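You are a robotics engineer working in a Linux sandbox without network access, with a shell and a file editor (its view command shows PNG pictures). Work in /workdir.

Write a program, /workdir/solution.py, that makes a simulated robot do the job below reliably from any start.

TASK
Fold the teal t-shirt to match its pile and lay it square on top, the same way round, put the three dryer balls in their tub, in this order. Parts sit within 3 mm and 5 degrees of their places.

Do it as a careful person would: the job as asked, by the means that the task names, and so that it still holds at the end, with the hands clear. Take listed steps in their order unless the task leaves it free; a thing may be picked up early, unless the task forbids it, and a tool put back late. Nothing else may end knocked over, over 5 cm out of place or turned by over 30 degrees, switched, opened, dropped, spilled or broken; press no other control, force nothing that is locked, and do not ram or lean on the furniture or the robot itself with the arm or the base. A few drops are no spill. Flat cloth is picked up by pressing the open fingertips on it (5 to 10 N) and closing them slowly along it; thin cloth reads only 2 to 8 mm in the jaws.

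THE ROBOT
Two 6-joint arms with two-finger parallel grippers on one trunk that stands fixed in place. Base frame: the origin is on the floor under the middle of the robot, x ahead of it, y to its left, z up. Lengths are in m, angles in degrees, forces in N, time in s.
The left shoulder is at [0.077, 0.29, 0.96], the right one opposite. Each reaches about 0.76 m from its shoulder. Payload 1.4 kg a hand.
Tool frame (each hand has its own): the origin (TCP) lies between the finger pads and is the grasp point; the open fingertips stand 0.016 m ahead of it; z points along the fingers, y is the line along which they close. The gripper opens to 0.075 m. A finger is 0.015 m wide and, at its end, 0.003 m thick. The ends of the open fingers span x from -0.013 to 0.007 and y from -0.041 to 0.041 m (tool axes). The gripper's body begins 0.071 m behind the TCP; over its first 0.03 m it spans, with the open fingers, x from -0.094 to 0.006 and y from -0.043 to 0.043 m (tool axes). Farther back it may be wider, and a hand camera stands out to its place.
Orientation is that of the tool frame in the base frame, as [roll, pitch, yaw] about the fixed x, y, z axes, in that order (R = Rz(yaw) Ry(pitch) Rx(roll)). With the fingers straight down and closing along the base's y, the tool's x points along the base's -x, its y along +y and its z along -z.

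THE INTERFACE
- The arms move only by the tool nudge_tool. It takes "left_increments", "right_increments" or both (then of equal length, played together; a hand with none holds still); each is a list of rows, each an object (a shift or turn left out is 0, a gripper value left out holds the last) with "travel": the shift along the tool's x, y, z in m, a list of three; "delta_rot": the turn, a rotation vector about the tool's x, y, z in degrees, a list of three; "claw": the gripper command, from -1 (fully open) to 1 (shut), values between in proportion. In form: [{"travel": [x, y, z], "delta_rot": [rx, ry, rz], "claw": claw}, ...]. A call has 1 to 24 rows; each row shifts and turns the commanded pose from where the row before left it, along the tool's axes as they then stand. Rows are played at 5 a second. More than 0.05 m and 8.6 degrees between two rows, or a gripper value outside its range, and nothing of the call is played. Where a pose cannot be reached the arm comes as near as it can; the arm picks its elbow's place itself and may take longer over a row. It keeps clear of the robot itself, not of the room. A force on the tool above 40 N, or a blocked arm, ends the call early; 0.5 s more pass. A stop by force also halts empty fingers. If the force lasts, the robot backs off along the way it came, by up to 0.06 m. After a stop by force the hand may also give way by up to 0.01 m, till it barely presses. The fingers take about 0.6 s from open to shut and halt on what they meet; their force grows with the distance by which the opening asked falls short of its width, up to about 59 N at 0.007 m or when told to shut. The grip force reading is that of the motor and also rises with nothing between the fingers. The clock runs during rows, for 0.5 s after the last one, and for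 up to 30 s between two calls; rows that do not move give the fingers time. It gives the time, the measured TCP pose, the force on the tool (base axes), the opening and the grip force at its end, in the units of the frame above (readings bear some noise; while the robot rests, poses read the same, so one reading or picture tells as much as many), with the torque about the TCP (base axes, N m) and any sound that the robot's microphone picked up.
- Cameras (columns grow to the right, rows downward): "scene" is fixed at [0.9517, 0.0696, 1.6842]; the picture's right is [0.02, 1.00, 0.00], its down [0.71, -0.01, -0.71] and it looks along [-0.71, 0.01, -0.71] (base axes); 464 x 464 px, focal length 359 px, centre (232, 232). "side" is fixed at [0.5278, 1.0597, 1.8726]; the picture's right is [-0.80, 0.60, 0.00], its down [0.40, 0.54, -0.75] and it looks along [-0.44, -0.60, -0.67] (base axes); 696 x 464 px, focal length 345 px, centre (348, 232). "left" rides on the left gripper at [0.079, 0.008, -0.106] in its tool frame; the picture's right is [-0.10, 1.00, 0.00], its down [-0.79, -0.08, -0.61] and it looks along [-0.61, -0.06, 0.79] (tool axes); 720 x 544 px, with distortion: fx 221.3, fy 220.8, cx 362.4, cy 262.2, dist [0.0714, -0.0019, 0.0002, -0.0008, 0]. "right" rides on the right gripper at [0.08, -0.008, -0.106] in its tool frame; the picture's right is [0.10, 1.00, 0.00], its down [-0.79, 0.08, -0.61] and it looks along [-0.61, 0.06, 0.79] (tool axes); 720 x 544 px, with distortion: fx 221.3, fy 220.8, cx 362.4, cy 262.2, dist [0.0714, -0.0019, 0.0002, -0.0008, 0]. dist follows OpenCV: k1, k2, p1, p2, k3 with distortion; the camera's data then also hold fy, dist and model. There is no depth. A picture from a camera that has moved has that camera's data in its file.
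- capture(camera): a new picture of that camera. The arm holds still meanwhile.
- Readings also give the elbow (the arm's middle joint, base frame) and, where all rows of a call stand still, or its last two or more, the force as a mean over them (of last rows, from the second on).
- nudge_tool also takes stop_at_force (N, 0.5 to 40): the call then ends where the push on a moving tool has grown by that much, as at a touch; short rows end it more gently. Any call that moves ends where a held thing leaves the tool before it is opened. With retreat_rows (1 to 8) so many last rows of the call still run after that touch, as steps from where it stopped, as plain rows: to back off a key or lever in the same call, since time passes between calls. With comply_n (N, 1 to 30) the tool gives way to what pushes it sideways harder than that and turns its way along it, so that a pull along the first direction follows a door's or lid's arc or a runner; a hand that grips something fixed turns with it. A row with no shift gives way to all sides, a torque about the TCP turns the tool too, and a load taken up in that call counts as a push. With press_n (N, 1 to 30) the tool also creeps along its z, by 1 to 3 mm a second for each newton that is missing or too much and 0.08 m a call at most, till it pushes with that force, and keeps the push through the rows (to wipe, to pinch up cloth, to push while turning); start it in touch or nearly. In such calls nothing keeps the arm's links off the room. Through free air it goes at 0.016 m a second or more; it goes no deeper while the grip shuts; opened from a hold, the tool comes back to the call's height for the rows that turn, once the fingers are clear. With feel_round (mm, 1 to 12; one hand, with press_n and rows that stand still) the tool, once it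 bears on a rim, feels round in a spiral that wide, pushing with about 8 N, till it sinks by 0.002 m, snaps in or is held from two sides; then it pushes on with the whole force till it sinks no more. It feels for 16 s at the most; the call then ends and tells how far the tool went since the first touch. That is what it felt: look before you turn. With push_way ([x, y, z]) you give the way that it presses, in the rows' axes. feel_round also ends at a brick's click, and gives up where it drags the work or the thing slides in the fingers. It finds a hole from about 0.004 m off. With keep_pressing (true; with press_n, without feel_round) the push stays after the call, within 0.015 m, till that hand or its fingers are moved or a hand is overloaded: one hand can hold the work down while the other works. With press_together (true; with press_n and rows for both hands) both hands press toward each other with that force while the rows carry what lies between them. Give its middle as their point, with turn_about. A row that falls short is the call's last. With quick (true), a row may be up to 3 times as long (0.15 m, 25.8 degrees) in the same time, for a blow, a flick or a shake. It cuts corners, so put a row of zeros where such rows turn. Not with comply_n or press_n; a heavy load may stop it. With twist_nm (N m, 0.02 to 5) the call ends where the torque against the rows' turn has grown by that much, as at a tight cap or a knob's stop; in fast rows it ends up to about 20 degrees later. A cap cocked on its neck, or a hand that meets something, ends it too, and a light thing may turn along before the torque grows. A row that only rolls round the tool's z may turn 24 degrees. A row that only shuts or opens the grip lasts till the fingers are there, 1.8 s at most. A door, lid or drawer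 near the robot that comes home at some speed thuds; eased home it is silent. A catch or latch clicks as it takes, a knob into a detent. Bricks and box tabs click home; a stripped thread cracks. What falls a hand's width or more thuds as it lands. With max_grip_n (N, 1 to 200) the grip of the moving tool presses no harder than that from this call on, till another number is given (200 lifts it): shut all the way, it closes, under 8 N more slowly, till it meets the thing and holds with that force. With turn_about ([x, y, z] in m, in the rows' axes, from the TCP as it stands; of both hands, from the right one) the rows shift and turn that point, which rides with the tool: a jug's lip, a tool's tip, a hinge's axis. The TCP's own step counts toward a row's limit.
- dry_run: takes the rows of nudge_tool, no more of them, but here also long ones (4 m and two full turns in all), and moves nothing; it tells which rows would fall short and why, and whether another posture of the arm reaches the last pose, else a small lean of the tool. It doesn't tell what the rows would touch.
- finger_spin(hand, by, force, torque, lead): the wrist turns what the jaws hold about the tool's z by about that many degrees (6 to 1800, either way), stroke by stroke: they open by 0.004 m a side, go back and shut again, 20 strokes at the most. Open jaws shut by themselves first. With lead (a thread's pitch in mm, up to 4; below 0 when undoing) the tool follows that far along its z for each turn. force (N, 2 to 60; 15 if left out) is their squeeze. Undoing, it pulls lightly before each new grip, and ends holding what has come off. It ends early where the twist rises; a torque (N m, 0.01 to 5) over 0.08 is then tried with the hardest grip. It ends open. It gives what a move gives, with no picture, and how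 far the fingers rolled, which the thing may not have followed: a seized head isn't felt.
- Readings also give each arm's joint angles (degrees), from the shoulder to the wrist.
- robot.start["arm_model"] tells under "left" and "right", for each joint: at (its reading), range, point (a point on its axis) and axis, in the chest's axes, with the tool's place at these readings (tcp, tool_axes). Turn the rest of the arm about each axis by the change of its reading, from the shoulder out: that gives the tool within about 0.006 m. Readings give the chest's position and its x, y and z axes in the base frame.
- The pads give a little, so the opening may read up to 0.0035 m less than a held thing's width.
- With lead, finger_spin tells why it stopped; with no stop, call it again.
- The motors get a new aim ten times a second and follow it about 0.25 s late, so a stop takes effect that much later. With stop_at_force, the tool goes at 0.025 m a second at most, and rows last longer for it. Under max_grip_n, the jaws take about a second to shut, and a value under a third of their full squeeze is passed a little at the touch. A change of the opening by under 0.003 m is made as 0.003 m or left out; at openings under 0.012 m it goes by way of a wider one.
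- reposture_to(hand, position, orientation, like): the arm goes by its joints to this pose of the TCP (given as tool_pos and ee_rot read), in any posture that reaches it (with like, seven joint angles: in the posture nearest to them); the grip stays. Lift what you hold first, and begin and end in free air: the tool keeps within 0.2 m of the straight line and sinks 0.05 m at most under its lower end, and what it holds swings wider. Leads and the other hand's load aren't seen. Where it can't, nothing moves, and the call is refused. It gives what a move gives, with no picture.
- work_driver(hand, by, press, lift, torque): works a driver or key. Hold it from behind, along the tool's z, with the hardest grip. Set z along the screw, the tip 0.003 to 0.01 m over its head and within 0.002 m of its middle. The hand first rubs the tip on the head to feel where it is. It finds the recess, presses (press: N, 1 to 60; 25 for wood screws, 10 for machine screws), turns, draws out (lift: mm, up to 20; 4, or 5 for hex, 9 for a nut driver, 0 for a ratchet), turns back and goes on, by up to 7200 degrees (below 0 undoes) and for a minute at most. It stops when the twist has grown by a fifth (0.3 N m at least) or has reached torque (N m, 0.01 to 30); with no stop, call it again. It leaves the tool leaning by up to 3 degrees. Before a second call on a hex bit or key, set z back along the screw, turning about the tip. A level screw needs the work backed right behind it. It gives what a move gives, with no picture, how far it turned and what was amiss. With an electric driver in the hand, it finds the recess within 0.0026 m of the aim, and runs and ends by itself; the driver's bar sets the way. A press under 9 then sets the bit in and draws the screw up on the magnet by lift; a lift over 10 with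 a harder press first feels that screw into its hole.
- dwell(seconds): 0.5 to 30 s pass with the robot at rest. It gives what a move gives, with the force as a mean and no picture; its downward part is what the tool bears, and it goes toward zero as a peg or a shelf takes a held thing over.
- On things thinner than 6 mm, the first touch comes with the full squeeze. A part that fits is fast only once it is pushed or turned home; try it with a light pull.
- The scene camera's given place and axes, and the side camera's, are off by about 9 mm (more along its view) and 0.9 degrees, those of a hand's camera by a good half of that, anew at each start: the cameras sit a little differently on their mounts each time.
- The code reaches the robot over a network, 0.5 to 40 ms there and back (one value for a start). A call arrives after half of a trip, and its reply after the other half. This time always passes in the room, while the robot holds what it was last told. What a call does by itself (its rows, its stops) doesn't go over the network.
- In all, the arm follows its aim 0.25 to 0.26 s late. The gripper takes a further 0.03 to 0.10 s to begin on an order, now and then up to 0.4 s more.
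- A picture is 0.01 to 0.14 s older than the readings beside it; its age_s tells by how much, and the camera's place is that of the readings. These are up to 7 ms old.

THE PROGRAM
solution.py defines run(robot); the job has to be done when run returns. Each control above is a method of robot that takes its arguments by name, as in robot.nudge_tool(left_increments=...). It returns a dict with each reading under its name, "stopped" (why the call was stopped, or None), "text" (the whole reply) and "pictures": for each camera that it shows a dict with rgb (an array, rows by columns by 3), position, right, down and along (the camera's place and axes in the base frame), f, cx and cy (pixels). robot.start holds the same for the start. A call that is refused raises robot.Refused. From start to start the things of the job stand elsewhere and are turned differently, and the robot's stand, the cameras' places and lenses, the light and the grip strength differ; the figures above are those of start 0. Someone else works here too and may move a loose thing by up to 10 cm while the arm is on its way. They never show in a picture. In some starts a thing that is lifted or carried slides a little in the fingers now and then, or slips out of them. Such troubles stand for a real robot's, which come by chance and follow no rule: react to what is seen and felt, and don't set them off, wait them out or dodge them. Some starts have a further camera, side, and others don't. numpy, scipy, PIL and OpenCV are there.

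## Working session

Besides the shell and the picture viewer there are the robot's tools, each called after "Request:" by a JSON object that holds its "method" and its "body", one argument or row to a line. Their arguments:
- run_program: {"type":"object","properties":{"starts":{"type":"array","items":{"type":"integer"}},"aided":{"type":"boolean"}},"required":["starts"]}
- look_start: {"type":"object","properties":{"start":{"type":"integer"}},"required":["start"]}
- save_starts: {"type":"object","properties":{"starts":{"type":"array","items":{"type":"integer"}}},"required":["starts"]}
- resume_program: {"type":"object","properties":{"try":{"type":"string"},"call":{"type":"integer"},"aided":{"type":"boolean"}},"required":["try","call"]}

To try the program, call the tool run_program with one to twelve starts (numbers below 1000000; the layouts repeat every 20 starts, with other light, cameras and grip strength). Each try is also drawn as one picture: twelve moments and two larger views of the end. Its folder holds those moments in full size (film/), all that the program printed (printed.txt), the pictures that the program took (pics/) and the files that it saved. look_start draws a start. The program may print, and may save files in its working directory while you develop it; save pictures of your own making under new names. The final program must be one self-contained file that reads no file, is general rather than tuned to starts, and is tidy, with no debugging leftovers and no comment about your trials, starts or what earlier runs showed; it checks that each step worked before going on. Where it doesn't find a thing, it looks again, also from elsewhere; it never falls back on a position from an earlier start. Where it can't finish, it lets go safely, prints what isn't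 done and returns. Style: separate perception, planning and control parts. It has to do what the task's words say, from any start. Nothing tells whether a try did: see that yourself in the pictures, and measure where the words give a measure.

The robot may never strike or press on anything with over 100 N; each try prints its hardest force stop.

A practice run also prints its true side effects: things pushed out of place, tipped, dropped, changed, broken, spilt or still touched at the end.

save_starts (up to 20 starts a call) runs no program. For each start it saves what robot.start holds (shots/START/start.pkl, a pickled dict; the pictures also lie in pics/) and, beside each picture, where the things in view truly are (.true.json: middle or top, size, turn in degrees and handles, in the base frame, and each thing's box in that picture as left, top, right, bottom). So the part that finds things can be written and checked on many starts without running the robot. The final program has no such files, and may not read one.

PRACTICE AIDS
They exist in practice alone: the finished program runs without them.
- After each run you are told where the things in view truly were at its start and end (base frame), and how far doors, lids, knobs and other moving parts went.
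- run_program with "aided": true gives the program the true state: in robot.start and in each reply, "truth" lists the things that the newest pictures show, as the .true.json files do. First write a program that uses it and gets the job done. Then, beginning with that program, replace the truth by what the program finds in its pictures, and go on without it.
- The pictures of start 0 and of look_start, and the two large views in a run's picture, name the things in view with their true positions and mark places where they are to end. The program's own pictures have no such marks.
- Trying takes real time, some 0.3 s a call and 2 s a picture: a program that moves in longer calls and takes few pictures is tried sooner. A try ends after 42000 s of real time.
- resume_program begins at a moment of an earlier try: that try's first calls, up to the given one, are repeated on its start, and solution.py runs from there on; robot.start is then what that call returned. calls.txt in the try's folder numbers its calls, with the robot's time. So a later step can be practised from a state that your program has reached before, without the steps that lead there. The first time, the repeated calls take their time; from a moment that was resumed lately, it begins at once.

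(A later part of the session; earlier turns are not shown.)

```bash
cd /workdir; cat src/60_job.py; cat tools/harness.py
```

```text
# ======================================================================================
# The job: the shirt
# ======================================================================================

MOST_STARTS, MOST_LAYS = 10, 4
FUSSY_TIME, LAST_TIME = 700.0, 1100.0  # until which small flaws are reason to start over, and at which the shirt is given up
HELD_BACK, PEEK_LEAN = 0.06, -18.0  # how far short of its place a sleeve halts for a look at the fold, and the hand's lean there
FOLDED_SHOULDER, FOLDED_HEM = 0.14, 0.13  # from the middle line, within which a side counts as folded in
LEAST_STROKE = 0.1  # a shorter fold springs back
LEFT_DEEPER = 0.003  # by which the left sleeve is folded deeper, since the hem follows it only in part
WAIST = 0.008  # by which the shirt is folded narrower at the hem than at the shoulders
EDGE_ROOM = 0.033  # that a pinch needs between the cloth and the table's edge
RIGHT_LEAD = 0.008  # by which the right hand, whose arm is stretched, is sent ahead of the left one
DRAG_HEIGHT, DRAG_SLACK = 0.15, 0.084  # to which the shoulders are lifted, and by how much that draws the shirt along
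ROLL_HEIGHT, FOLD_LOOP = 0.065, 0.054  # at which they go over, and the length that the fold across takes up
FOLD_INSET, LEFT_LEAD = 0.016, 0.007  # of the fingertips from the pile's near edge, and of the stretched left arm toward it
LEAST_FLAT = 0.87
MOST_MISMATCH, WIDTH_TOLERANCE, LENGTH_TOLERANCE, MOST_OVERHANG = 0.125, 0.024, 0.04, 0.02
EXTRA_WIDTH, EXTRA_LENGTH = -0.005, 0.018  # of the folded shirt, over the outline of the pile's rounded top


class ShirtJob:
    """Folds the shirt and lays it on the pile. Each step looks first, and gives the step that is to follow."""

    def __init__(self, arms, scout, handler):
        self.arms, self.scout, self.handler = arms, scout, handler
        self.first_grips, self.starts, self.lays = [], 1, 0
        self.lay = self.body = self.sighting = None
        self.done = False

    def run(self):
        """Go through the steps, trying again or starting over after trouble; tells whether the shirt got done."""
        step, failures = self.open_up, 0
        while step is not None and self.starts <= MOST_STARTS and self.arms.time < LAST_TIME:
            try:
                step, failures = step(), 0
            except Trouble as trouble:
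                print(f"{step.__name__}: {trouble}")
                self.handler.put_down()
                failures += 1
                if failures > 2 or isinstance(trouble, OutOfReach):
                    step, failures = self.start_over("the step does not come off"), 0
        return self.done

    def start_over(self, reason, grips=()):
        print(f"starting over: {reason}")
        self.first_grips, self.starts, self.lays = list(grips), self.starts + 1, 0
        return self.open_up

    def open_up(self):
        """Get hold of two tips of the shirt that lie far apart, and lay it out doubled between them."""
        scout, handler, table = self.scout, self.handler, self.scout.table
        firsts, self.first_grips = self.first_grips, []
        cloth = scout.sight_shirt()
        if cloth is None:
            return self.fetch
        middle = cloth.places.mean(0)
        grips = firsts + sorted(grips_at_tips(cloth, middle, 10), key=lambda grip: grip.edge[0] > middle[0] + 0.03)
        for pick in range(4):
            try:
                held = handler.pinch({"left": grips}, cloth)["left"]
            except OutOfReach:
                return self.fetch
            by_corner = pick > 0 or any(distance(held, first.edge) < 0.04 for first in firsts)
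            handler.trail_out()
            scout.go("right", (table.near + 0.07, table.right + 0.03, table.height + 0.31), 16)
            cloth = scout.shirt_in([scout.eyes.look("right")])
            if cloth is None:
                raise Trouble("the shirt is not in sight")
            grips = grips_at_tips(cloth, self.arms.tip("left")[:2], 3)
            long_enough = distance(grips[0].edge, self.arms.tip("left")[:2]) > NECK[1] - 0.01 * pick
            if by_corner and long_enough and handler.choose_grip("right", grips[:1]):
                break
            handler.let_go()
        else:
            raise Trouble("no two tips of the shirt could be had")
        handler.pinch({"right": grips[:1]}, cloth)
        self.lay = handler.lay_out(BY_TIPS)
        return self.spread_out

    def fetch(self):
        """Bring the shirt back to the free part of the table from the pile, or from where only the right hand reaches it."""
        scout, handler, pile = self.scout, self.handler, self.scout.pile
        cloths = scout.find("right", lambda views: find_cloths(views, pile.height, within=scout.table.cells(WORK_AREA)))
        if cloths is None:
            raise Trouble("the shirt is not in sight")
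        cloth = max(cloths, key=lambda cloth: (pile.outside(cloth.places) > 0.01).sum())
        if pile.outside(cloth.rim).max() > 0.07:
            grips = [replace(grip, bite=0.04) for grip in grips_at_tips(cloth, pile.middle, 8)]
        else:
            grips = [Grip(pile.place(0.015 - pile.length / 2, 0), pile.way, bite=PINCH_OPENING)]
        handler.pinch({"right": grips}, cloth)
        handler.carry([[{"right": self.arms.tip("right") + (0, 0, 0.2)}]], 0.24, handler.headings())
        handler.put_down()
        return self.start_over("the shirt had to be fetched back")

    def spread_out(self):
        """Take the laid shirt where it will hang more open, and lay it again: in the end by its hem, front down."""
        cloth = self.scout.look_at_shirt()
        spread = find_spread(cloth, self.lay)
        if spread.lies_open() and wearers_right(cloth) * left_of(spread.outline().way)[1] < 0:
            return self.start_over("the shirt would come to lie front up", grips_to_start_over(cloth, spread))
        for grips, laying in holds_for(cloth, spread) if self.lays < MOST_LAYS else []:
            with suppress(OutOfReach):
                self.handler.pinch(grips, cloth)
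                self.lay, self.lays = self.handler.lay_out(laying), self.lays + 1
                return self.measure if laying == BY_HEM else self.spread_out
        return self.start_over("the shirt does not come open", grips_to_start_over(cloth, spread))

    def measure(self):
        """See that the shirt lies flat and front down, and where its middle line runs."""
        cloth = self.scout.look_at_shirt()
        flat = find_flat(cloth)
        if flat.overlap < LEAST_FLAT or cloth.shows_print:
            return self.spread_out
        self.body, self.sighting = find_body(cloth, flat), cloth
        return self.fold_sides

    def follow_body(self):
        """Look at the partly folded shirt, and move its body along if it has shifted."""
        cloth = self.scout.look_at_shirt()
        shift = find_drift(self.sighting, cloth)[0]
        self.body, self.sighting = replace(self.body, middle=self.body.middle + shift), cloth
        core = cloth.grid.paint(Box(self.body.place(0.12, 0), self.body.way, 0.14, 0.13, 0.0).corners())
        if cloth.mask[core].mean() < 0.95:
            raise Trouble("the shirt no longer lies flat")
        return cloth

    @property
    def width(self):
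        return self.scout.pile.width + EXTRA_WIDTH

    def is_neat(self, cloth, box, length=None):
        """Whether the cloth fills a rectangle of the pile's width, and of this length if one is given."""
        flaws = [(1 - cloth.match(box)) / MOST_MISMATCH, abs(box.width - self.scout.pile.width + 0.002) / WIDTH_TOLERANCE,
                 abs(box.length - (length or box.length)) / LENGTH_TOLERANCE]
        return max(flaws) < (1 if self.arms.time < FUSSY_TIME else 2)

    def fold_sides(self):
        """Fold both sides in over the back, the right one parallel to the left one and at the pile's width from it."""
        half = self.width / 2
        for _ in range(7):
            cloth, body = self.follow_body(), self.body
            open_sleeve = {side: side_edge(cloth, body, side, 0.25, 0.48).max(initial=0) > FOLDED_SHOULDER for side in (-1, 1)}
            flanks = {side: flank_edge(cloth, body, side) for side in (-1, 1)}
            shoulder = np.clip(self.width - (shoulder_edge(cloth, body, -1) or half), half - 0.015, half + 0.015)
            hem = min(self.width - WAIST - hem_edge(cloth, body, -1), half + 0.004)
            if open_sleeve[-1]:
                self.fold_sleeve(cloth, -1, half - LEFT_DEEPER)
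            elif flanks[-1] > FOLDED_HEM:
                self.fold_corner(cloth, -1, flanks[-1], half)
            elif open_sleeve[1]:
                self.fold_whole_side(cloth, shoulder, hem)
            elif flanks[1] > hem + 0.035:
                self.fold_corner(cloth, 1, flanks[1], hem)
            else:
                break
        return self.draw_clear

    def fold_sleeve(self, cloth, side, line):
        """Carry a sleeve over the back, until the fold is seen to lie this far from the middle line."""
        scout, handler, body = self.scout, self.handler, self.body
        held = handler.pinch({"left": [sleeve_grip(cloth, body, side)]}, cloth)["left"]
        start, inward, heading = self.arms.tip("left")[:2], -side * left_of(body.way), {"left": heading_of(-body.way)}
        halt = start + (fold_stroke(side * body.local(held)[1], line) - HELD_BACK) * inward
        handler.carry([[{"left": place} for place in fold_arc(start, halt, scout.table.height, 0.044)]], 0.16, heading, PEEK_LEAN)
        close = scout.close_up(scout.eyes.look("left"), cloth, halt, 0.26)
        edge = close and find_fold(cloth, close, body, side)
        rest = HELD_BACK if edge is None else np.clip(2 * (edge - line), -0.02, 0.16)
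        handler.carry([[{"left": at(halt + share * rest * inward, scout.table.height + height)}
                        for share, height in ((0.8, 0.04), (1.0, 0.024))]], 0.12, heading)
        handler.let_go()

    def fold_whole_side(self, cloth, shoulder, hem):
        """Fold the right side by its sleeve and its hem at once, on lines this far from the middle; else the sleeve alone."""
        handler, body = self.handler, self.body
        try:
            held = handler.pinch({"left": hem_grips(cloth, body, 1), "right": [sleeve_grip(cloth, body, 1)]}, cloth)
        except OutOfReach:
            return self.fold_sleeve(cloth, 1, shoulder)
        routes = {}
        for hand, line, arc in (("left", hem, ARC), ("right", shoulder, HALF_ARC + ARC[2:])):
            start = self.arms.tip(hand)[:2]
            end = start - max(fold_stroke(body.local(held[hand])[1], line), LEAST_STROKE) * left_of(body.way)
            routes[hand] = fold_arc(start, end, self.scout.table.height, 0.024, arc)
        headings = handler.headings()
        handler.carry([[dict(zip(routes, places)) for places in zip(*routes.values())]], 0.14, headings, right_sways=HALF_ARC_SWAYS)
        handler.let_go(["left"])
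        self.scout.go("left", *PARKING["left"])
        handler.carry([[{"right": place} for place in routes["right"][len(ARC):]]], 0.16, headings)
        handler.let_go()

    def fold_corner(self, cloth, side, edge, line):
        """Fold a hem corner, which lies this far from the middle line, in on a line nearer to it."""
        handler, body = self.handler, self.body
        handler.pinch({"left": hem_grips(cloth, body, side)}, cloth)
        start = self.arms.tip("left")[:2]
        end = start - side * max(fold_stroke(edge, line), LEAST_STROKE) * left_of(body.way) - 0.015 * body.way
        handler.carry([[{"left": place} for place in fold_arc(start, end, self.scout.table.height, 0.02)]], 0.16, handler.headings())
        handler.let_go()

    def draw_clear(self):
        """Draw the narrow shirt away from the table's edge, until there is room for a finger in front of the shoulders."""
        for _ in range(2):
            cloth = self.follow_body()
            strip = find_strip(cloth, self.body)
            if not self.is_neat(cloth, strip):
                return self.start_over("the sides did not fold straight")
            nearest = min(grip.edge[0] for grip, in end_grips(cloth, strip, SHOULDER_PINCH).values())
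            short = self.scout.table.near + EDGE_ROOM - nearest
            if short < 0.008:
                break
            self.handler.draw(strip.place(0.12 - strip.length / 2, 0), -strip.way, short + 0.015)
        return self.fold_across

    def fold_across(self):
        """Draw the shirt nearer by its shoulders, then roll them over onto the hem, low enough for the sleeves to stay in."""
        scout, handler, table = self.scout, self.handler, self.scout.table
        cloth = self.follow_body()
        strip = find_strip(cloth, self.body)
        hold = handler.take_end(cloth, strip, SHOULDER_PINCH)
        top = scout.pile.length + EXTRA_LENGTH - strip.length / 2 + hold.along

        def station(ahead, height, turned):
            skew = (1 - 2 * turned) * (hold.skew / 2 + RIGHT_LEAD)
            return pair_places(hold.middle - ahead * strip.way, hold.span, -strip.way, table.height + height, skew)

        def route(back, short):
            end = back - DRAG_SLACK + 2 * top + FOLD_LOOP - short
            return [station(back, DRAG_HEIGHT, 0), station(back + 0.045, ROLL_HEIGHT + 0.02, 0.25),
                    station(back + 0.13, ROLL_HEIGHT, 0.5), station(end - 0.09, ROLL_HEIGHT, 1),
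                    station(end - 0.02, 0.052, 1), station(end, 0.03, 1)]

        back = table.near - 0.035 - hold.middle[0]
        handler.carry((route(back + less, short) for less, short in ((0, 0), (0.012, 0), (0, 0.015), (0.012, 0.03), (0.025, 0.05))),
                      0.16, handler.headings(), END_LEAN)
        handler.let_go()
        return self.stack

    def stack(self):
        """Hang the folded shirt from its fold, carry it over the balls, and lay it on the pile from the collar end on."""
        scout, handler, arms = self.scout, self.handler, self.arms
        pile = scout.look_at_pile()
        cloth = scout.look_at_shirt(0.012)
        packet = box_around(cloth.places, AHEAD, cloth.height)
        if not (cloth.shows_print and self.is_neat(cloth, packet, pile.length)):
            return self.start_over("the folded shirt does not match the pile")
        hold = handler.take_end(cloth, packet, FOLD_PINCH)
        depth = max(pile.length + EXTRA_LENGTH, packet.length + 0.015) - 0.025
        handler.carry([[pair_places(hold.middle + ahead * depth * packet.way, hold.span, packet.way, height) for ahead, height in
                        ((0.5, scout.table.height + 0.8 * depth), (0.3, pile.height + depth + 0.07))]],
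                      0.2, handler.headings(), END_LEAN)
        headings = {hand: heading + heading_of(pile.way) - heading_of(packet.way) for hand, heading in handler.headings().items()}

        def station(ahead, height):
            return pair_places(pile.place(FOLD_INSET - pile.length / 2 + ahead, 0), hold.span, pile.way, pile.height + height, -LEFT_LEAD)

        handler.carry(([station(0.04, depth + 0.08), station(far, depth + 0.03), station(far, depth - 0.02),
                        station(0.35 * far, 0.5 * depth), station(0.02, 0.05)]
                       for far in np.arange(depth + 0.01, depth - 0.08, -0.01)), (0.24, 0.15, 0.12, 0.12, 0.12), headings, END_LEAN)
        strain = (arms.lag("left") - arms.lag("right"))[:2] @ left_of(pile.way) / 2 * at(left_of(pile.way), 0)
        lags = {hand: arms.lag(hand) + SIDE[hand] * strain for hand in HANDS}
        handler.carry(([{hand: place - share * lags[hand] for hand, place in station(0, 0.022).items()}] for share in (1, 0)),
                      0.1, headings, END_LEAN)
        handler.let_go()
        return self.check_stack

    def check_stack(self):
        """See that the shirt keeps to the pile's edges; if not, it is taken off again while there is time."""
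        out = overhangs(self.scout.look_at_stack(), self.scout.pile)
        self.done = max(out.max(), out.sum(0).max() - 0.008) < MOST_OVERHANG
        if self.done or self.arms.time > FUSSY_TIME:
            return None
        print(f"the shirt stands out {out.max():.3f} m beyond the pile")
        return self.fetch


# ======================================================================================
# The job: the balls
# ======================================================================================

BALL_COUNT, BALL_SQUEEZE = 3, 15.0
RELEASE_HEIGHT = 0.018  # of a ball's middle over the tub's rim, so that the fingers open above the rim


class BallJob:
    """Puts the balls in their tub."""

    def __init__(self, arms, scout):
        self.arms, self.scout = arms, scout

    def run(self):
        """Move ball after ball, looking in between; tells whether all are seen in the tub."""
        for _ in range(10):
            try:
                loose, inside = self.look()
                if not loose:
                    return len(inside) >= BALL_COUNT
                self.move_ball(loose, inside)
            except Trouble as trouble:
                print(f"balls: {trouble}")
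                self.set_down()
        return False

    def look(self):
        """The balls outside the tub, the nearest first, and those in it."""
        scout, table = self.scout, self.scout.table
        scout.make_way("right")
        scout.go("right", at((scout.tub.middle if scout.tub else table.board) - (0.18, 0.02), table.height + 0.26), 20)
        close = [scout.eyes.look("right")]
        scout.tub = find_tub(close, table) or scout.find("right", lambda views: find_tub(views, table))
        if scout.tub is None:
            raise Trouble("the tub is not in sight")
        inside = [ball for ball in find_balls(close, table.height + BALL_HEIGHT) if scout.tub.outside(ball) < 0]
        loose = []

        def all_found(views):
            loose[:] = [ball for ball in find_balls(views, table.height + BALL_HEIGHT) if scout.tub.outside(ball) > 0.005
                        and ball[0] > table.near]
            return len(loose) + len(inside) >= BALL_COUNT

        if not scout.find("right", all_found) and not loose:
            scout.find("left", all_found)
        return sorted(loose, key=lambda ball: ball[0]), inside

    def reach(self, hand, place, obstacles, **options):
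        """An attitude in which a hand can come down on a place; None if there is none."""
        floor = self.scout.table.height + BALL_HEIGHT - BALL_RADIUS
        for turn in rank_attitudes(hand, place - (0, 0, 0.012), floor, obstacles, **options):
            if self.arms.can_go({hand: [(place + (0, 0, height), turn) for height in (0.12, 0.0)]}):
                return turn
        return None

    def move_ball(self, loose, inside):
        arms, scout, ball = self.arms, self.scout, loose[0]
        obstacles = ball_spheres(loose[1:] + inside) + rim_spheres(scout.tub)
        hand = "right" if ball[1] < 0.08 else "left"
        scout.make_way(hand)
        nearest = min((sphere[:2] for sphere in obstacles), key=lambda place: distance(place, ball[:2]))
        turn = self.reach(hand, ball, obstacles, jaws=heading_of(nearest - ball[:2]) + 90 if distance(nearest, ball[:2]) < 0.07 else None)
        if turn is None:
            raise Trouble("a ball is out of reach")
        arms.move({hand: [(ball + (0, 0, 0.14), turn), ball + (0, 0, HOVER)]}, (0.5, 0.24), FULL_OPENING)
        seen = find_balls([scout.eyes.look(hand)], ball[2], Grid(ball[:2] - 0.07, ball[:2] + 0.07))
        near = [other for other in seen if distance(other, ball) < 0.025]
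        if not near:
            raise Trouble("a ball is no longer where it was seen")
        ball = near[0] - arms.lag(hand)
        arms.move({hand: [ball + (0, 0, 0.045), ball]}, 0.1)
        arms.grip([hand], 0.0, max_grip_n=BALL_SQUEEZE)
        self.check_hold(hand)
        arms.move({hand: [ball + (0, 0, 0.1)]}, 0.2)
        for spot in free_spots(scout.tub, inside):
            spot = at(spot, scout.tub.height + RELEASE_HEIGHT)
            turn = self.reach(hand, spot, obstacles, like=arms.wish[hand], tilt=40)
            if turn is not None:
                break
        else:
            raise Trouble("the tub is out of reach")
        arms.move({hand: [(spot + (0, 0, 0.05), turn)]}, 0.2, rest=1)
        self.check_hold(hand)
        arms.move({hand: [spot - arms.lag(hand)]}, 0.08)
        arms.grip([hand], 2 * BALL_RADIUS + 0.012)
        arms.rise([hand], 0.1)

    def holds(self, hand):
        return 1.4 * BALL_RADIUS < self.arms.opening(hand) < 2.3 * BALL_RADIUS

    def check_hold(self, hand):
        if not self.holds(hand):
            raise Trouble("the ball is not between the fingers")

    def set_down(self):
        """Put a ball that is still in a hand down on the bare table."""
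        arms, table = self.arms, self.scout.table
        for hand in filter(self.holds, HANDS):
            spot = np.array([table.near + 0.12, table.board[1] + 0.08, table.height + BALL_RADIUS + 0.003])
            with suppress(Trouble):
                arms.rise([hand], 0.08)
                arms.move({hand: [(spot + (0, 0, 0.12), attitude(bearing(hand, spot), 6)), spot]}, (0.2, 0.1))
                arms.grip([hand], FULL_OPENING)


def run(robot):
    arms = Arms(robot)
    scout = Scout(robot, arms)
    handler = Handler(arms, scout)
    undone = {"shirt": "the shirt does not lie neatly on its pile", "balls": "not all the balls are seen in their tub"}
    try:
        scout.survey()
        for name, job in (("shirt", ShirtJob(arms, scout, handler)), ("balls", BallJob(arms, scout))):
            if job.run():
                del undone[name]
    except Trouble as trouble:
        print(trouble)
    handler.let_go()
    with suppress(Trouble):
        scout.make_way("right")
        scout.make_way("left")
    print("Not done: " + "; ".join(undone.values()) if undone else "Done: the shirt lies on its pile and the balls are in their tub.")
import os, sys, time, pickle, traceback
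class Late(BaseException): pass
class Logged:
    "records every call in log.pkl"
    def __init__(s,robot,minutes=None):
        s.robot=robot; s.start=robot.start; s.Refused=robot.Refused; s.n=0; s.t0=time.time(); s.minutes=minutes
        s.truth=robot.start.get('truth'); s.now=robot.start.get('t',0); s.f=open('log.pkl','wb'); s.txt=open('notes.txt','w')
        tag=os.path.basename(os.getcwd()); s.number=int(tag.split('start')[1].split('_')[0]) if 'start' in tag else 0
        s.dump({'name':'start',**{a:b for a,b in robot.start.items() if a!='pictures'}})
    def dump(s,e): pickle.dump(e,s.f); s.f.flush()
    def note(s,*a): s.txt.write(' '.join(map(str,(f'{s.n} t={s.now:.0f}',*a)))+'\n'); s.txt.flush()
    def thing(s,name): return [t for t in s.truth if t['name']==name]
    def __getattr__(s,name):
        def call(**k):
            if s.minutes and time.time()-s.t0>60*s.minutes: s.minutes=None; raise Late()
            t=time.time(); r=getattr(s.robot,name)(**k); s.n+=1
            e={a:b for a,b in r.items() if a!='pictures'}; f=sys._getframe(1); st=[]
            while f and len(st)<8: st.append(f.f_code.co_name); f=f.f_back
            e.update(name=name,args=k,real=time.time()-t,n=s.n,stack=st[::-1])
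            if name=='capture': e['cam']={a:b for a,b in r['pictures'][k['camera']].items() if a!='rgb'}
            if r.get('truth'): s.truth=r['truth']
            s.now=r.get('t',s.now); s.dump(e); return r
        return call
```

```bash
cd /workdir; cat src/50_handling.py; cat src/32_plans.py
```

```text
# ======================================================================================
# Control: looking about
# ======================================================================================

# Poses (place, lean) from which a hand's camera shows its side of the table: the usual two, then two more.
LOOKOUTS = {"left": [((0.42, 0.22, 1.07), 22), ((0.25, 0.22, 1.05), 13), ((0.3, 0.02, 1.08), 20), ((0.3, 0.45, 1.08), 20)],
            "right": [((0.42, -0.25, 1.07), 22), ((0.26, -0.36, 1.07), 19), ((0.3, -0.5, 1.08), 20), ((0.3, -0.15, 1.08), 20)]}
PARKING = {"left": ((0.3, 0.48, 1.05), 15), "right": LOOKOUTS["right"][1]}
FINGER_LENGTH, FOLDED_THICKNESS = 0.016, 0.016


class Scout:
    """Looks about, and keeps what is known of the table and of the things that stand on it."""

    def __init__(self, robot, arms):
        self.arms, self.eyes = arms, Eyes(robot, arms)
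        self.start_views = {hand: View(robot.start["pictures"][hand], arms.place(hand), arms.turn(hand), arms.opening(hand))
                            for hand in HANDS}
        self.table = self.pile = self.tub = None
        self.shirt = None  # the latest sighting, as long as no hand has gone for the shirt
        self.balls = []

    def go(self, hand, place, lean):
        """Take an empty hand up and to a pose high over the table."""
        arms = self.arms
        if self.table and arms.tip(hand)[2] < self.table.height + 0.1:
            arms.rise([hand], 0.11)
        if distance(arms.aim[hand][0], place) > 0.005:
            arms.swing_to(hand, place, attitude(0, lean), FULL_OPENING)

    def make_way(self, hand):
        """Park the other hand; this one first, if it is the farther over on the wrong side."""
        other = OTHER[hand]
        if self.arms.place(hand)[1] * SIDE[hand] > max(self.arms.place(other)[1] * SIDE[other], 0.1):
            self.go(hand, *PARKING[hand])
        self.go(other, *PARKING[other])

    def find(self, hand, finder):
        """What finder makes of a hand's views from its usual lookouts or, failing that, from more of them; else None."""
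        self.make_way(hand)
        views, found = [], None
        for lookout in LOOKOUTS[hand]:
            self.go(hand, *lookout)
            views.append(self.eyes.look(hand))
            found = finder(views) if len(views) > 1 else None
            if found:
                break
        return found or None

    def calibrate(self):
        views = {hand: [self.start_views[hand]] for hand in HANDS}
        for index in (0, 1):
            self.arms.move({hand: [(LOOKOUTS[hand][index][0], attitude(0, LOOKOUTS[hand][index][1]))] for hand in HANDS},
                           0.7, FULL_OPENING)
            for hand in HANDS:
                views[hand].append(self.eyes.shoot(hand))
        for hand in HANDS:
            self.eyes.calibrate(hand, views[hand])
        return views["left"][1:], views["right"][1:]

    def survey(self):
        """Put the cameras right, and find the table, the pile, the balls and the tub."""
        left, right = self.calibrate()
        height = find_table_height(left + right)
        table = find_table(left + right, height) or self.find("right", lambda views: find_table(left + views, height))
        pile = find_pile(right, height + 0.03) or self.find("right", lambda views: find_pile(views, height + 0.03))
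        if table is None or pile is None:
            raise Trouble("the table with the balls, or the pile, is not in sight")
        rgb, seen = from_above(left, WORK_AREA, height)
        bare = places_of(WORK_AREA, morph(WORK_AREA, is_wood(rgb) & seen, cv2.MORPH_ERODE, 0.07))
        spot = bare[np.linalg.norm(bare - (table.near + 0.18, table.left - 0.15), axis=1).argmin()]
        heights = self.feel_heights({"left": at(spot, height), "right": at(pile.middle, pile.height)})
        self.table = find_table(left + right + list(self.start_views.values()), heights["left"]) or table
        self.pile = find_pile(right, heights["right"]) or pile
        self.balls, self.tub = find_balls(right, self.table.height + BALL_HEIGHT), find_tub(right, self.table)

    def feel_heights(self, places):
        """Lower the fingers onto surfaces that are about at these places; gives the surfaces' heights."""
        arms, heights = self.arms, {}
        arms.move({hand: [(place + (0, 0, 0.12), attitude(bearing(hand, place), 8)), place + (0, 0, 0.04)]
                   for hand, place in places.items()}, (0.5, 0.15), opening=0.02, rest=1)
        sag = {hand: arms.lag(hand)[2] for hand in places}
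        for _ in range(12):
            arms.move({hand: [arms.aim[hand][0] - (0, 0, 0.007)] for hand in places if hand not in heights}, 0.035)
            heights.update({hand: arms.place(hand)[2] - FINGER_LENGTH for hand in places
                            if hand not in heights and arms.lag(hand)[2] - sag[hand] > 0.007})
            if len(heights) == len(places):
                break
        arms.rise(places, 0.12)
        if len(heights) < len(places):
            raise Trouble("there is no surface where one was seen")
        return heights

    def shirt_in(self, views, thickness=0.004):
        """The largest teal thing on the table to the left of the pile; None if there is none."""
        beside_pile = WORK_AREA.points(0)[..., 1] > self.pile.corners(0.03)[:, 1].max()
        cloths = find_cloths(views, self.table.height + thickness, within=self.table.cells(WORK_AREA) & beside_pile)
        return cloths[0] if cloths else None

    def sight_shirt(self, thickness=0.004):
        self.shirt = self.shirt or self.find("left", lambda views: self.shirt_in(views, thickness))
        return self.shirt

    def look_at_shirt(self, thickness=0.004):
        if self.sight_shirt(thickness) is None:
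            raise Trouble("the shirt is not in sight")
        return self.shirt

    def look_at_pile(self):
        pile = self.find("right", lambda views: find_pile(views, self.pile.height))
        if pile is None:
            raise Trouble("the pile is not in sight")
        self.pile = pile
        return pile

    def look_at_stack(self):
        """The pile with the shirt on it."""
        def finder(views):
            return [cloth for cloth in find_cloths(views, self.pile.height + FOLDED_THICKNESS)
                    if self.pile.outside(cloth.places).min() < -0.05]

        stacks = self.find("right", finder)
        if stacks is None:
            raise Trouble("the pile is not in sight")
        return stacks[0]

    def close_up(self, view, cloth, place, reach):
        """The part of a sighting of the shirt that lies around a place, as a closer view shows it; None if it does not."""
        grid = Grid(place - reach, place + reach)
        within = cloth.grid.value(cloth.seen, grid.points(0))
        return next(iter(find_cloths([view], cloth.height, grid, 0.0005, within)), None)

    def shift_at(self, view, cloth, grip):
        """How far from its place in a sighting a grip shows in a closer view."""
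        close = self.close_up(view, cloth, grip.edge, 0.12)
        if close is not None:
            side = None if grip.outward is None else find_side(close, grip.edge, grip.inward, grip.outward)
            known = 0.0 if side is None else min(side - CORNER_ROOM, 0.02) * grip.outward
            around = np.linalg.norm(close.grid.points(0)[..., :2] - grip.edge - known, axis=-1) < 0.065
            shift, misfit = find_shift(cloth, close, around, 0.024, known)
            if misfit < 0.22:
                return shift if side is None else known + grip.inward * (shift @ grip.inward)
        raise Trouble("the shirt is no longer where it was seen")

    def floor_at(self, place):
        return self.pile.height if self.pile.outside(place) < 0.03 else self.table.height

    def obstacles(self):
        return ball_spheres(self.balls) + (rim_spheres(self.tub) if self.tub else [])


# ======================================================================================
# Control: handling cloth
# ======================================================================================

HOVER, PRESS_FORCE = 0.07, 8.0
TENSION = 0.005  # by which the hands are told farther apart than the taut cloth lets them go
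HANGING_SIDE = 0.325  # left of the board, where both hands reach high
LAY_OVERHANG = 0.025  # by which the edge of a laid shirt comes to lie beyond the fingertips


class Handler:
    """The ways in which the hands take, carry and lay cloth."""

    def __init__(self, arms, scout):
        self.arms, self.scout = arms, scout
        self.holding, self.pressing = set(), False

    def holds(self, hand):
        return self.arms.opening(hand) > LEAST_HOLD

    def headings(self):
        return {hand: self.arms.heading(hand) for hand in self.holding}

    def span(self):
        return distance(self.arms.tip("left")[:2], self.arms.tip("right")[:2])

    def over(self, grip, turn, height):
        """The TCP's place when the fingertips stand this high over a grip."""
        middle = grip.middle(self.scout.table, turn)
        return at(middle, self.scout.floor_at(middle) + height) - fingertip_offset(turn.as_matrix())

    def choose_grip(self, hand, grips, others=()):
        """The first of these grips that a hand can get at from where it is, and its attitude there; else None."""
        obstacles = self.scout.obstacles() + list(others)
        if OTHER[hand] in self.holding:
            obstacles += hand_body(*self.arms.aim[OTHER[hand]])
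        for grip in grips:
            middle = grip.middle(self.scout.table)
            floor = self.scout.floor_at(middle)
            for turn in rank_attitudes(hand, at(middle, floor), floor, obstacles, heading_of(grip.inward), grip.like,
                                       most_lean=PINCH_LEAN):
                if self.arms.can_go({hand: [(self.over(grip, turn, height), turn) for height in (0.15, HOVER, -0.03)]}):
                    return grip, turn
        return None

    def approach(self, choices):
        """Bring each hand over the first of its grips that it can get at; gives these grips and the attitudes, by hand."""
        grips, turns, bodies, self.scout.shirt = {}, {}, [], None
        for hand in choices:
            if OTHER[hand] not in self.holding | set(grips):
                self.scout.make_way(hand)
            grip, turn = grips[hand], turns[hand] = self.choose_grip(hand, choices[hand], bodies) or (None, None)
            if grip is None:
                raise OutOfReach(f"the {hand} hand cannot get at the shirt")
            self.arms.move({hand: [(self.over(grip, turn, height), turn) for height in (0.15, HOVER)]}, (0.6, 0.3), grip.opening)
            bodies = hand_body(self.over(grip, turn, 0), turn)
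        return grips, turns

    def press(self, poses):
        """Bring the open fingertips down to poses on a surface, and press them on it."""
        arms = self.arms
        resting = {hand: arms.push(hand) for hand in poses}
        depths = {hand: max(PRESS_FORCE * give_at(hand, place) - 0.004, 0.003) for hand, (place, _) in poses.items()}
        arms.move({hand: [(place + (0, 0, 0.018), turn), place - (0, 0, 0.003), place - (0, 0, depths[hand]) - creep_at(hand, place)]
                   for hand, (place, turn) in poses.items()}, (0.14, 0.036, 0.075))
        for _ in range(2):
            missing = {hand: PRESS_FORCE - arms.push(hand) + resting[hand] for hand in poses}
            paths = {hand: [arms.aim[hand][0] - (0, 0, min(missing[hand] * give_at(hand, place), 0.014))]
                     for hand, (place, _) in poses.items() if missing[hand] > 2}
            if paths:
                arms.move(paths, 0.075)

    def pinch(self, choices, cloth):
        """Take the cloth with each hand at one of its grips; gives the places of this sighting that the hands then hold."""
        arms, (grips, turns) = self.arms, self.approach(choices)
        shifts, amiss = {}, list(grips)
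        for last in (False, False, True):
            for hand in amiss:
                view = self.scout.eyes.look(hand)
                shifts[hand], turns[hand] = self.scout.shift_at(view, cloth, grips[hand]), levelled(turns[hand], view.turn)
            shifts = keep_apart(grips, shifts, amiss)
            self.press({hand: (self.over(replace(grips[hand], edge=grips[hand].edge + shifts[hand]), turns[hand], 0), turns[hand])
                        for hand in amiss})
            self.holding, self.pressing = self.holding | set(amiss), True
            arms.grip(amiss, 0.0)
            amiss = [hand for hand in amiss if arms.opening(hand) <= (LEAST_HOLD if last else grips[hand].thickness)]
            if not amiss:
                return {hand: arms.tip(hand)[:2] - shifts[hand] for hand in grips}
            self.holding -= set(amiss)
            arms.move({hand: [arms.place(hand) + (0, 0, 0.008)] for hand in amiss}, 0.2)
            arms.grip(amiss, grips[amiss[0]].opening)
            arms.move({hand: [self.over(grips[hand], turns[hand], HOVER)] for hand in amiss}, 0.2)
            grips.update({hand: replace(grips[hand], bite=grips[hand].bite + 0.007) for hand in amiss})
        raise Trouble(f"the {amiss[0]} hand gets no cloth between its fingers")

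    def draw(self, place, way, length):
        """Press the left hand's open fingertips on the cloth at a place, and draw the cloth along the table."""
        arms = self.arms
        grip = Grip(place, left_of(way), bite=PINCH_OPENING / 2)
        turn = self.approach({"left": [grip]})[1]["left"]
        self.press({"left": (self.over(grip, turn, 0), turn)})
        arms.move({"left": [arms.aim["left"][0] + at(length * way, 0)]}, 0.05)
        arms.move({"left": [arms.place("left") + (0, 0, height) for height in (0.02, 0.12)]}, (0.15, 0.4))

    def carry(self, routes, speeds, headings, lean=0.0, right_sways=0.0):
        """Take the holding hands along the first route that they can go: stations, each a place for every hand's fingertips."""
        scout, arms = self.scout, self.arms
        for stations in routes:
            try:
                paths = {hand: [carry_pose(hand, station[hand], headings[hand], lean, sway * (hand == "right"),
                                           scout.floor_at(station[hand]), scout.obstacles())
                                for station, sway in zip(stations, np.broadcast_to(right_sways, len(stations)))]
                         for hand in stations[0]}
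            except Trouble:
                continue
            paces = list(np.broadcast_to(speeds, len(stations)))
            if self.pressing:
                paths = {hand: [arms.place(hand) + (0, 0, 0.005)] + path for hand, path in paths.items()}
                paces.insert(0, 0.2)
            if arms.can_go(paths):
                self.pressing = False
                arms.move(paths, paces)
                if not all(self.holds(hand) for hand in self.holding):
                    raise Trouble("the shirt has slipped out of a hand")
                return stations
< truncated lines 279-327 >
...arrow shirt a little, taut between the hands; gives their hold."""
        grips, way = end_grips(cloth, box, pinch), box.way * np.sign(box.way[0])
        held, tips = self.pinch(grips, cloth), {hand: self.arms.tip(hand)[:2] for hand in HANDS}
        crept = {hand: (held[hand] - grips[hand][0].edge) @ left_of(way) * left_of(way) for hand in HANDS}
        left, right = (tips[hand] - crept[hand] for hand in HANDS)
        middle, span, skew = (left + right) / 2, (left - right) @ left_of(way), (grips["left"][0].edge - grips["right"][0].edge) @ way
        span = self.draw_taut(at(middle, self.scout.table.height + 0.045), way, span - 0.004, span + 0.03, 0.012,
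                              self.headings(), END_LEAN, skew)
        return EndHold(middle, np.mean([box.local(place)[0] for place in held.values()]), span + TENSION, skew)

    def hang(self, laying):
        """Lift the shirt clear with both hands and draw it taut; gives the hands' span and their headings."""
        table, arms, span = self.scout.table, self.arms, self.span()
        swing = 90 - heading_of(arms.tip("left") - arms.tip("right"))
        headings = {hand: heading + swing for hand, heading in self.headings().items()}
        middle = np.array([table.near + 0.14, table.right + max(laying.side, HANGING_SIDE), table.height + laying.depth + 0.06])
        self.carry([[{hand: arms.tip(hand) + (0, 0, 0.09) for hand in HANDS}]], 0.2, self.headings())
        self.carry([[pair_places(middle[:2], span, AHEAD, middle[2])]], 0.4, headings)
        return self.draw_taut(middle, AHEAD, span, laying.widest, 0.02, headings), headings

    def lay_out(self, laying):
        """Hang the shirt from both hands, then lay it on the table by drawing it away from the robot."""
        (span, headings), table, depth = self.hang(laying), self.scout.table, laying.depth

        def station(ahead, side, height):
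            return pair_places(np.array([table.near + ahead, table.right + side]), span, AHEAD, table.height + height)

        starts = (-0.035, -0.025, -0.015, 0.0, 0.03)
        first = self.carry(([station(start, max(laying.side, HANGING_SIDE), depth + 0.04)] for start in starts), 0.15, headings)[0]
        start = first["left"][0] - table.near
        last = self.carry(([station(start + laying.slide, side, depth - 0.04), station(end - 0.04, side, 0.07), station(end, side, 0.02)]
                           for side in laying.side + np.array([0, 0.012, 0.025, 0.05]) for end in laying.end - np.array([0, 0.015, 0.03])),
                          (0.2, 0.24, 0.12), headings)[-1]
        self.let_go()
        return Lay((last["left"] + last["right"])[:2] / 2 + LAY_OVERHANG * AHEAD, span, -AHEAD, laying.held)


# ======================================================================================
# Planning: where to take hold of the shirt, and where to carry it
# ======================================================================================

PINCH_OPENING, PINCH_LEAN = 0.044, 39.0
CORNER_ROOM, LEAST_SPAN = 0.015, 0.152  # of the grips at an end of the narrow shirt: from its sides, and from each other
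END_LEAN = 24.0  # of the hands at these grips, away from each other
LEAST_HOLD = 0.0008  # the opening of shut fingers that have cloth between them
SHOULDER_PINCH = dict(bite=0.028, opening=0.044)
FOLD_PINCH = dict(bite=0.035, opening=0.058, thickness=0.0038)
EASY_REACH = 0.595  # from a shoulder, within which the fingers stand steep enough to pinch well
ARC = ((0.2, 0.47), (0.5, 0.85), (0.8, 0.51), (1.0, 0.0))  # shares of a fold's stroke, and heights in half strokes
HALF_ARC = ((0.13, 0.36), (0.32, 0.68), (0.47, 0.82), (0.56, 0.8))
HALF_ARC_SWAYS = (6.0, 14.0, 22.0, 27.0)  # that keep the right hand clear of the left arm along it
SIDE = {"left": -1, "right": 1}  # the sign of a hand's side, across a shirt whose collar is toward the robot


@dataclass
class Grip:
    """A pinch at the cloth's outline: one finger goes on the cloth, a bite inward from the edge."""
    edge: np.ndarray
    inward: np.ndarray
    bite: float = 0.026
    like: Rotation = None
    outward: np.ndarray = None  # toward the side of the cloth, for a grip beside a corner
    opening: float = PINCH_OPENING
    thickness: float = LEAST_HOLD  # that the jaws read at least when they hold all the layers

    def middle(self, table, turn=None):
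        """The place midway between the open fingers, both of which must come down on the table."""
        jaws = self.inward if turn is None else unit(turn.apply([0, 1, 0])[:2])
        middle = self.edge + self.bite * self.inward - jaws * np.sign(jaws @ self.inward) * self.opening / 2
        margin = np.abs(jaws) * self.opening / 2 + 0.017
        return np.array([max(middle[0], table.near + margin[0]), min(middle[1], table.left - margin[1])])


def grip_near(cloth, place, **options):
    """A grip at the point of the outline nearest to a place."""
    rim, places = cloth.rim, cloth.places
    edge = rim[np.linalg.norm(rim - place, axis=1).argmin()]
    return Grip(edge, unit(places[np.linalg.norm(places - edge, axis=1) < 0.04].mean(0) - edge), **options)


def grip_at_tip(cloth, place, outward, radius=0.06, **options):
    """A grip at the point that sticks out farthest along outward, near a place."""
    rim = cloth.rim
    apart = np.linalg.norm(rim - place, axis=1)
    rim = rim[apart < max(radius, apart.min() + 0.02)]
    height = rim @ unit(outward)
    return grip_near(cloth, rim[height > height.max() - 0.004].mean(0), **options)


def grip_along(cloth, place, outward, **options):
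    """A grip where the line from a place along outward last leaves the cloth."""
    offsets = cloth.rim - place
    edge = cloth.rim[(offsets @ outward - 10 * (np.abs(offsets @ left_of(outward)) - 0.002).clip(0)).argmax()]
    return Grip(edge, -outward, **options)


def grips_at_tips(cloth, place, count):
    """Grips at points that stick out far from a place, well apart, the farthest first."""
    rim, grips = cloth.rim, []
    while len(rim) and len(grips) < count:
        tip = rim[np.linalg.norm(rim - place, axis=1).argmax()]
        grips.append(grip_at_tip(cloth, tip, tip - place, 0.02))
        rim = rim[np.linalg.norm(rim - tip, axis=1) > 0.05]
    return grips


def grip_at_corner(cloth, spread, corner):
    return grip_at_tip(cloth, spread.place(corner), spread.way_at(corner, (np.sign(corner[0]), -1)))


def hem_grips(cloth, body, side):
    """Grips at one side of the shirt, a little above its hem corner; the lowest in easy reach first."""
    outward = side * left_of(body.way)
    corner = grip_at_tip(cloth, body.place(-body.length / 2, side * HEM[0]), outward - body.way, 0.12).edge
    grips = [grip_along(cloth, body.place(body.local(corner)[0] + up, 0), outward, bite=0.024) for up in np.arange(0.036, 0.12, 0.008)]
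    return sorted(grips, key=lambda grip: max(distance(grip.edge, SHOULDER["left"][:2]), EASY_REACH))


@dataclass
class Laying:
    """How the shirt is hung and laid from one kind of hold."""
    depth: float  # to which it hangs
    widest: float  # that the hands are drawn apart
    side: float  # where they go, left of the board
    end: float  # where they end, beyond the table's near edge
    slide: float  # how far they move on while its low end comes down; if but little, that end dips below the table's edge
    held: float = None  # how far above the hem both hands hold it


BY_TIPS = Laying(0.36, 0.56, 0.34, 0.355, 0.09)
BY_SLEEVES = Laying(0.41, 0.39, 0.31, 0.455, 0.09, 0.4)
BY_HEM = Laying(0.47, 0.335, 0.27, 0.4, 0.012, 0.0)


def holds_for(cloth, spread):
    """Grips by hand from which a laid shirt will hang more open, each with its laying, the best first."""
    def at_shoulder(across):
        point = shoulder_line(across)
        return point, grip_near(cloth, spread.place(point), bite=0.022), 0.01

    def at_sleeve_tip(side):
        point = np.array(SLEEVE_TIP) * (side, 1)
        return point, grip_at_tip(cloth, spread.place(point), spread.way_at(point, (side, 0.2)), 0.04), 0.0

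    corners = [(point, grip_at_corner(cloth, spread, point), 0.04) for point in HEM_CORNERS]
    pairs = [(corners, BY_HEM)]
    pairs += [((at_shoulder(-across), at_shoulder(across)),
               replace(BY_SLEEVES, depth=shoulder_line(across)[1] + 0.01, widest=2 * across + 0.01))
              for across in (0.19, 0.16, 0.22, 0.13)]
    pairs += [((corner, at_sleeve_tip(-np.sign(corner[0][0]))), BY_TIPS) for corner in corners]
    for pair, laying in pairs if spread.overlap > 0.68 else []:
        grips = sorted((grip for _, grip, _ in pair), key=lambda grip: -grip.edge[1])
        astray = 0.11 if laying == BY_HEM and spread.lies_open() else 0.07
        if grips[0].edge[1] - grips[1].edge[1] > 0.1 and all(
                spread.clearance(point) > least and distance(grip.edge, spread.place(point)) < astray for point, grip, least in pair):
            yield {hand: [grip] for hand, grip in zip(HANDS, grips)}, laying


def wearers_right(cloth):
    """The side, across an open body, that is on the wearer's right. The left hand must hold it to lay the shirt front down."""
    return 1 if cloth.shows_print else -1


def grips_to_start_over(cloth, spread):
    """Grips for the left hand at the wearer's right hem corner if the body lies open, else at the tip that the right hand held."""
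    if not spread.lies_open():
        return [grip_at_tip(cloth, spread.lay.middle - (0, spread.lay.span / 2), (0.3, -1.0))]
    body, side = spread.outline(), wearers_right(cloth)
    corner = max(HEM_CORNERS, key=lambda corner: side * body.local(spread.place(corner))[1])
    return [grip_at_corner(cloth, spread, corner)] + hem_grips(cloth, body, side)


def sleeve_grip(cloth, body, side):
    """A grip at the end of a sleeve, the jaws across the shirt."""
    outward = side * left_of(body.way)
    tip = body.place(SLEEVE_TIP[1] - body.length / 2, side * SLEEVE_TIP[0])
    return replace(grip_at_tip(cloth, tip, outward + 0.15 * body.way, 0.12), inward=-outward)


def end_grips(cloth, box, pinch):
    """Grips, by hand, beside the corners at the near end of a narrow shirt, the hands back to back."""
    box = replace(box, way=box.way * np.sign(box.way[0]))
    along, across = box.local(cloth.places).T
    right, left = np.quantile(across[np.abs(along + box.length / 2 - 0.055) < 0.02], [0.005, 0.995])
    span = max(left - right - 2 * CORNER_ROOM, LEAST_SPAN)
    return {hand: [grip_along(cloth, box.place(0, (left + right - SIDE[hand] * span) / 2), -box.way,
                              outward=-SIDE[hand] * left_of(box.way), like=attitude(heading_of(box.way) + 85 * SIDE[hand], END_LEAN),
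                              **pinch)]
            for hand in HANDS}


def keep_apart(grips, shifts, hands):
    """The shifts of grips beside two corners, those of these hands changed so that the grips lie the least span apart."""
    if grips[hands[0]].outward is None:
        return shifts
    lack = max(LEAST_SPAN - distance(*(grips[hand].edge + shifts[hand] for hand in HANDS)), 0)
    return {**shifts, **{hand: shifts[hand] + lack / len(hands) * grips[hand].outward for hand in hands}}


@dataclass
class EndHold:
    """Both hands' hold on the near end of a narrow shirt."""
    middle: np.ndarray  # midway between the hands
    along: float  # where they hold it, along its rectangle
    span: float
    skew: float  # how much farther along the shirt the left hand holds it than the right


def levelled(told, seen):
    """The attitude to tell a hand so that its jaws stand level, when it was told one attitude and is seen in another."""
    jaws = seen.apply([0, 1, 0])
    return Rotation.from_rotvec(-np.clip(np.arcsin(jaws[2]), -0.11, 0.11) * unit(np.cross(jaws, [0, 0, 1]))) * told


def give_at(hand, place):
    """About how far an arm gives way upward for each newton that it presses with at this place."""
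    return np.interp(distance(place[:2], SHOULDER[hand][:2]), (0.22, 0.3, 0.38, 0.45, 0.62), (0.0007, 0.0013, 0.0023, 0.003, 0.0045))


def creep_at(hand, place):
    """About how the fingertips slide outward when a stretched arm presses at this place."""
    out = place[:2] - SHOULDER[hand][:2]
    return at(unit(out) * np.interp(np.linalg.norm(out), (0.43, 0.53, 0.57, 0.65), (0.0, 0.009, 0.018, 0.024)), 0.0)


def fold_stroke(reach, line):
    """How far an edge that lies this far from the middle line must be carried for its fold to lie on a line nearer to it."""
    return 2 * (reach - line) - 0.012


def fold_arc(start, end, base, drop, arc=ARC):
    """Places that carry a pinched edge over to the far side of a fold without dragging what lies flat."""
    half = distance(start, end) / 2
    return [at(start + share * (end - start), base + max(half * height, drop)) for share, height in arc]


def carry_pose(hand, tip, heading, lean, sway, floor, obstacles):
    """A pose with the fingertips at tip and the fingers about down at this heading, as far as reach and room allow.

    The hand leans back from its fingers by lean, and to the robot's right by sway."""
    out = bearing(hand, tip)
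    wish = Rotation.from_euler("x", sway, degrees=True) * attitude(out + np.clip(wrap(heading - out), -95, 95), lean)
    place = tip - fingertip_offset(wish.as_matrix())
    for _ in range(2):
        turn = lean_into_reach(hand, place[None], Rotation.concatenate([wish]))[0]
        place = tip - fingertip_offset(turn.as_matrix())
    if room_for(place, turn.as_matrix(), floor, obstacles) > 0.012:
        return place, wish
    for turn in rank_attitudes(hand, tip, floor, obstacles, like=turn, tilt=90, above=0.03):
        return tip - fingertip_offset(turn.as_matrix()), turn
    raise Trouble(f"the {hand} hand has no room at {tip.round(2)}")


def pair_places(middle, span, way, height, skew=0.0):
    """Places of both hands, span apart across a way: the left hand on its left, and farther along it by skew."""
    return {hand: at(middle - SIDE[hand] * (span * left_of(way) + skew * way) / 2, height) for hand in HANDS}


# ======================================================================================
# Planning: the balls
# ======================================================================================

def ball_spheres(balls):
    return [np.r_[ball, BALL_RADIUS] for ball in balls]


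def rim_spheres(tub):
    corners = tub.corners(-0.01)
    return [np.r_[place, tub.height - 0.012, 0.012] for first, second in zip(corners, np.roll(corners, 1, axis=0))
            for place in np.linspace(first, second, 5, endpoint=False)]


def free_spots(tub, inside):
    """Places over the tub at which to let a ball go, those clear of the balls in it and near the robot first."""
    spread = tub.width / 2 - BALL_RADIUS - 0.014
    spots = [tub.place(along, across) for along in (-spread, 0, spread) for across in (-spread, spread, 0)]
    return sorted(spots, key=lambda spot: -min([distance(spot, ball[:2]) for ball in inside] + [2.2 * BALL_RADIUS]))
```

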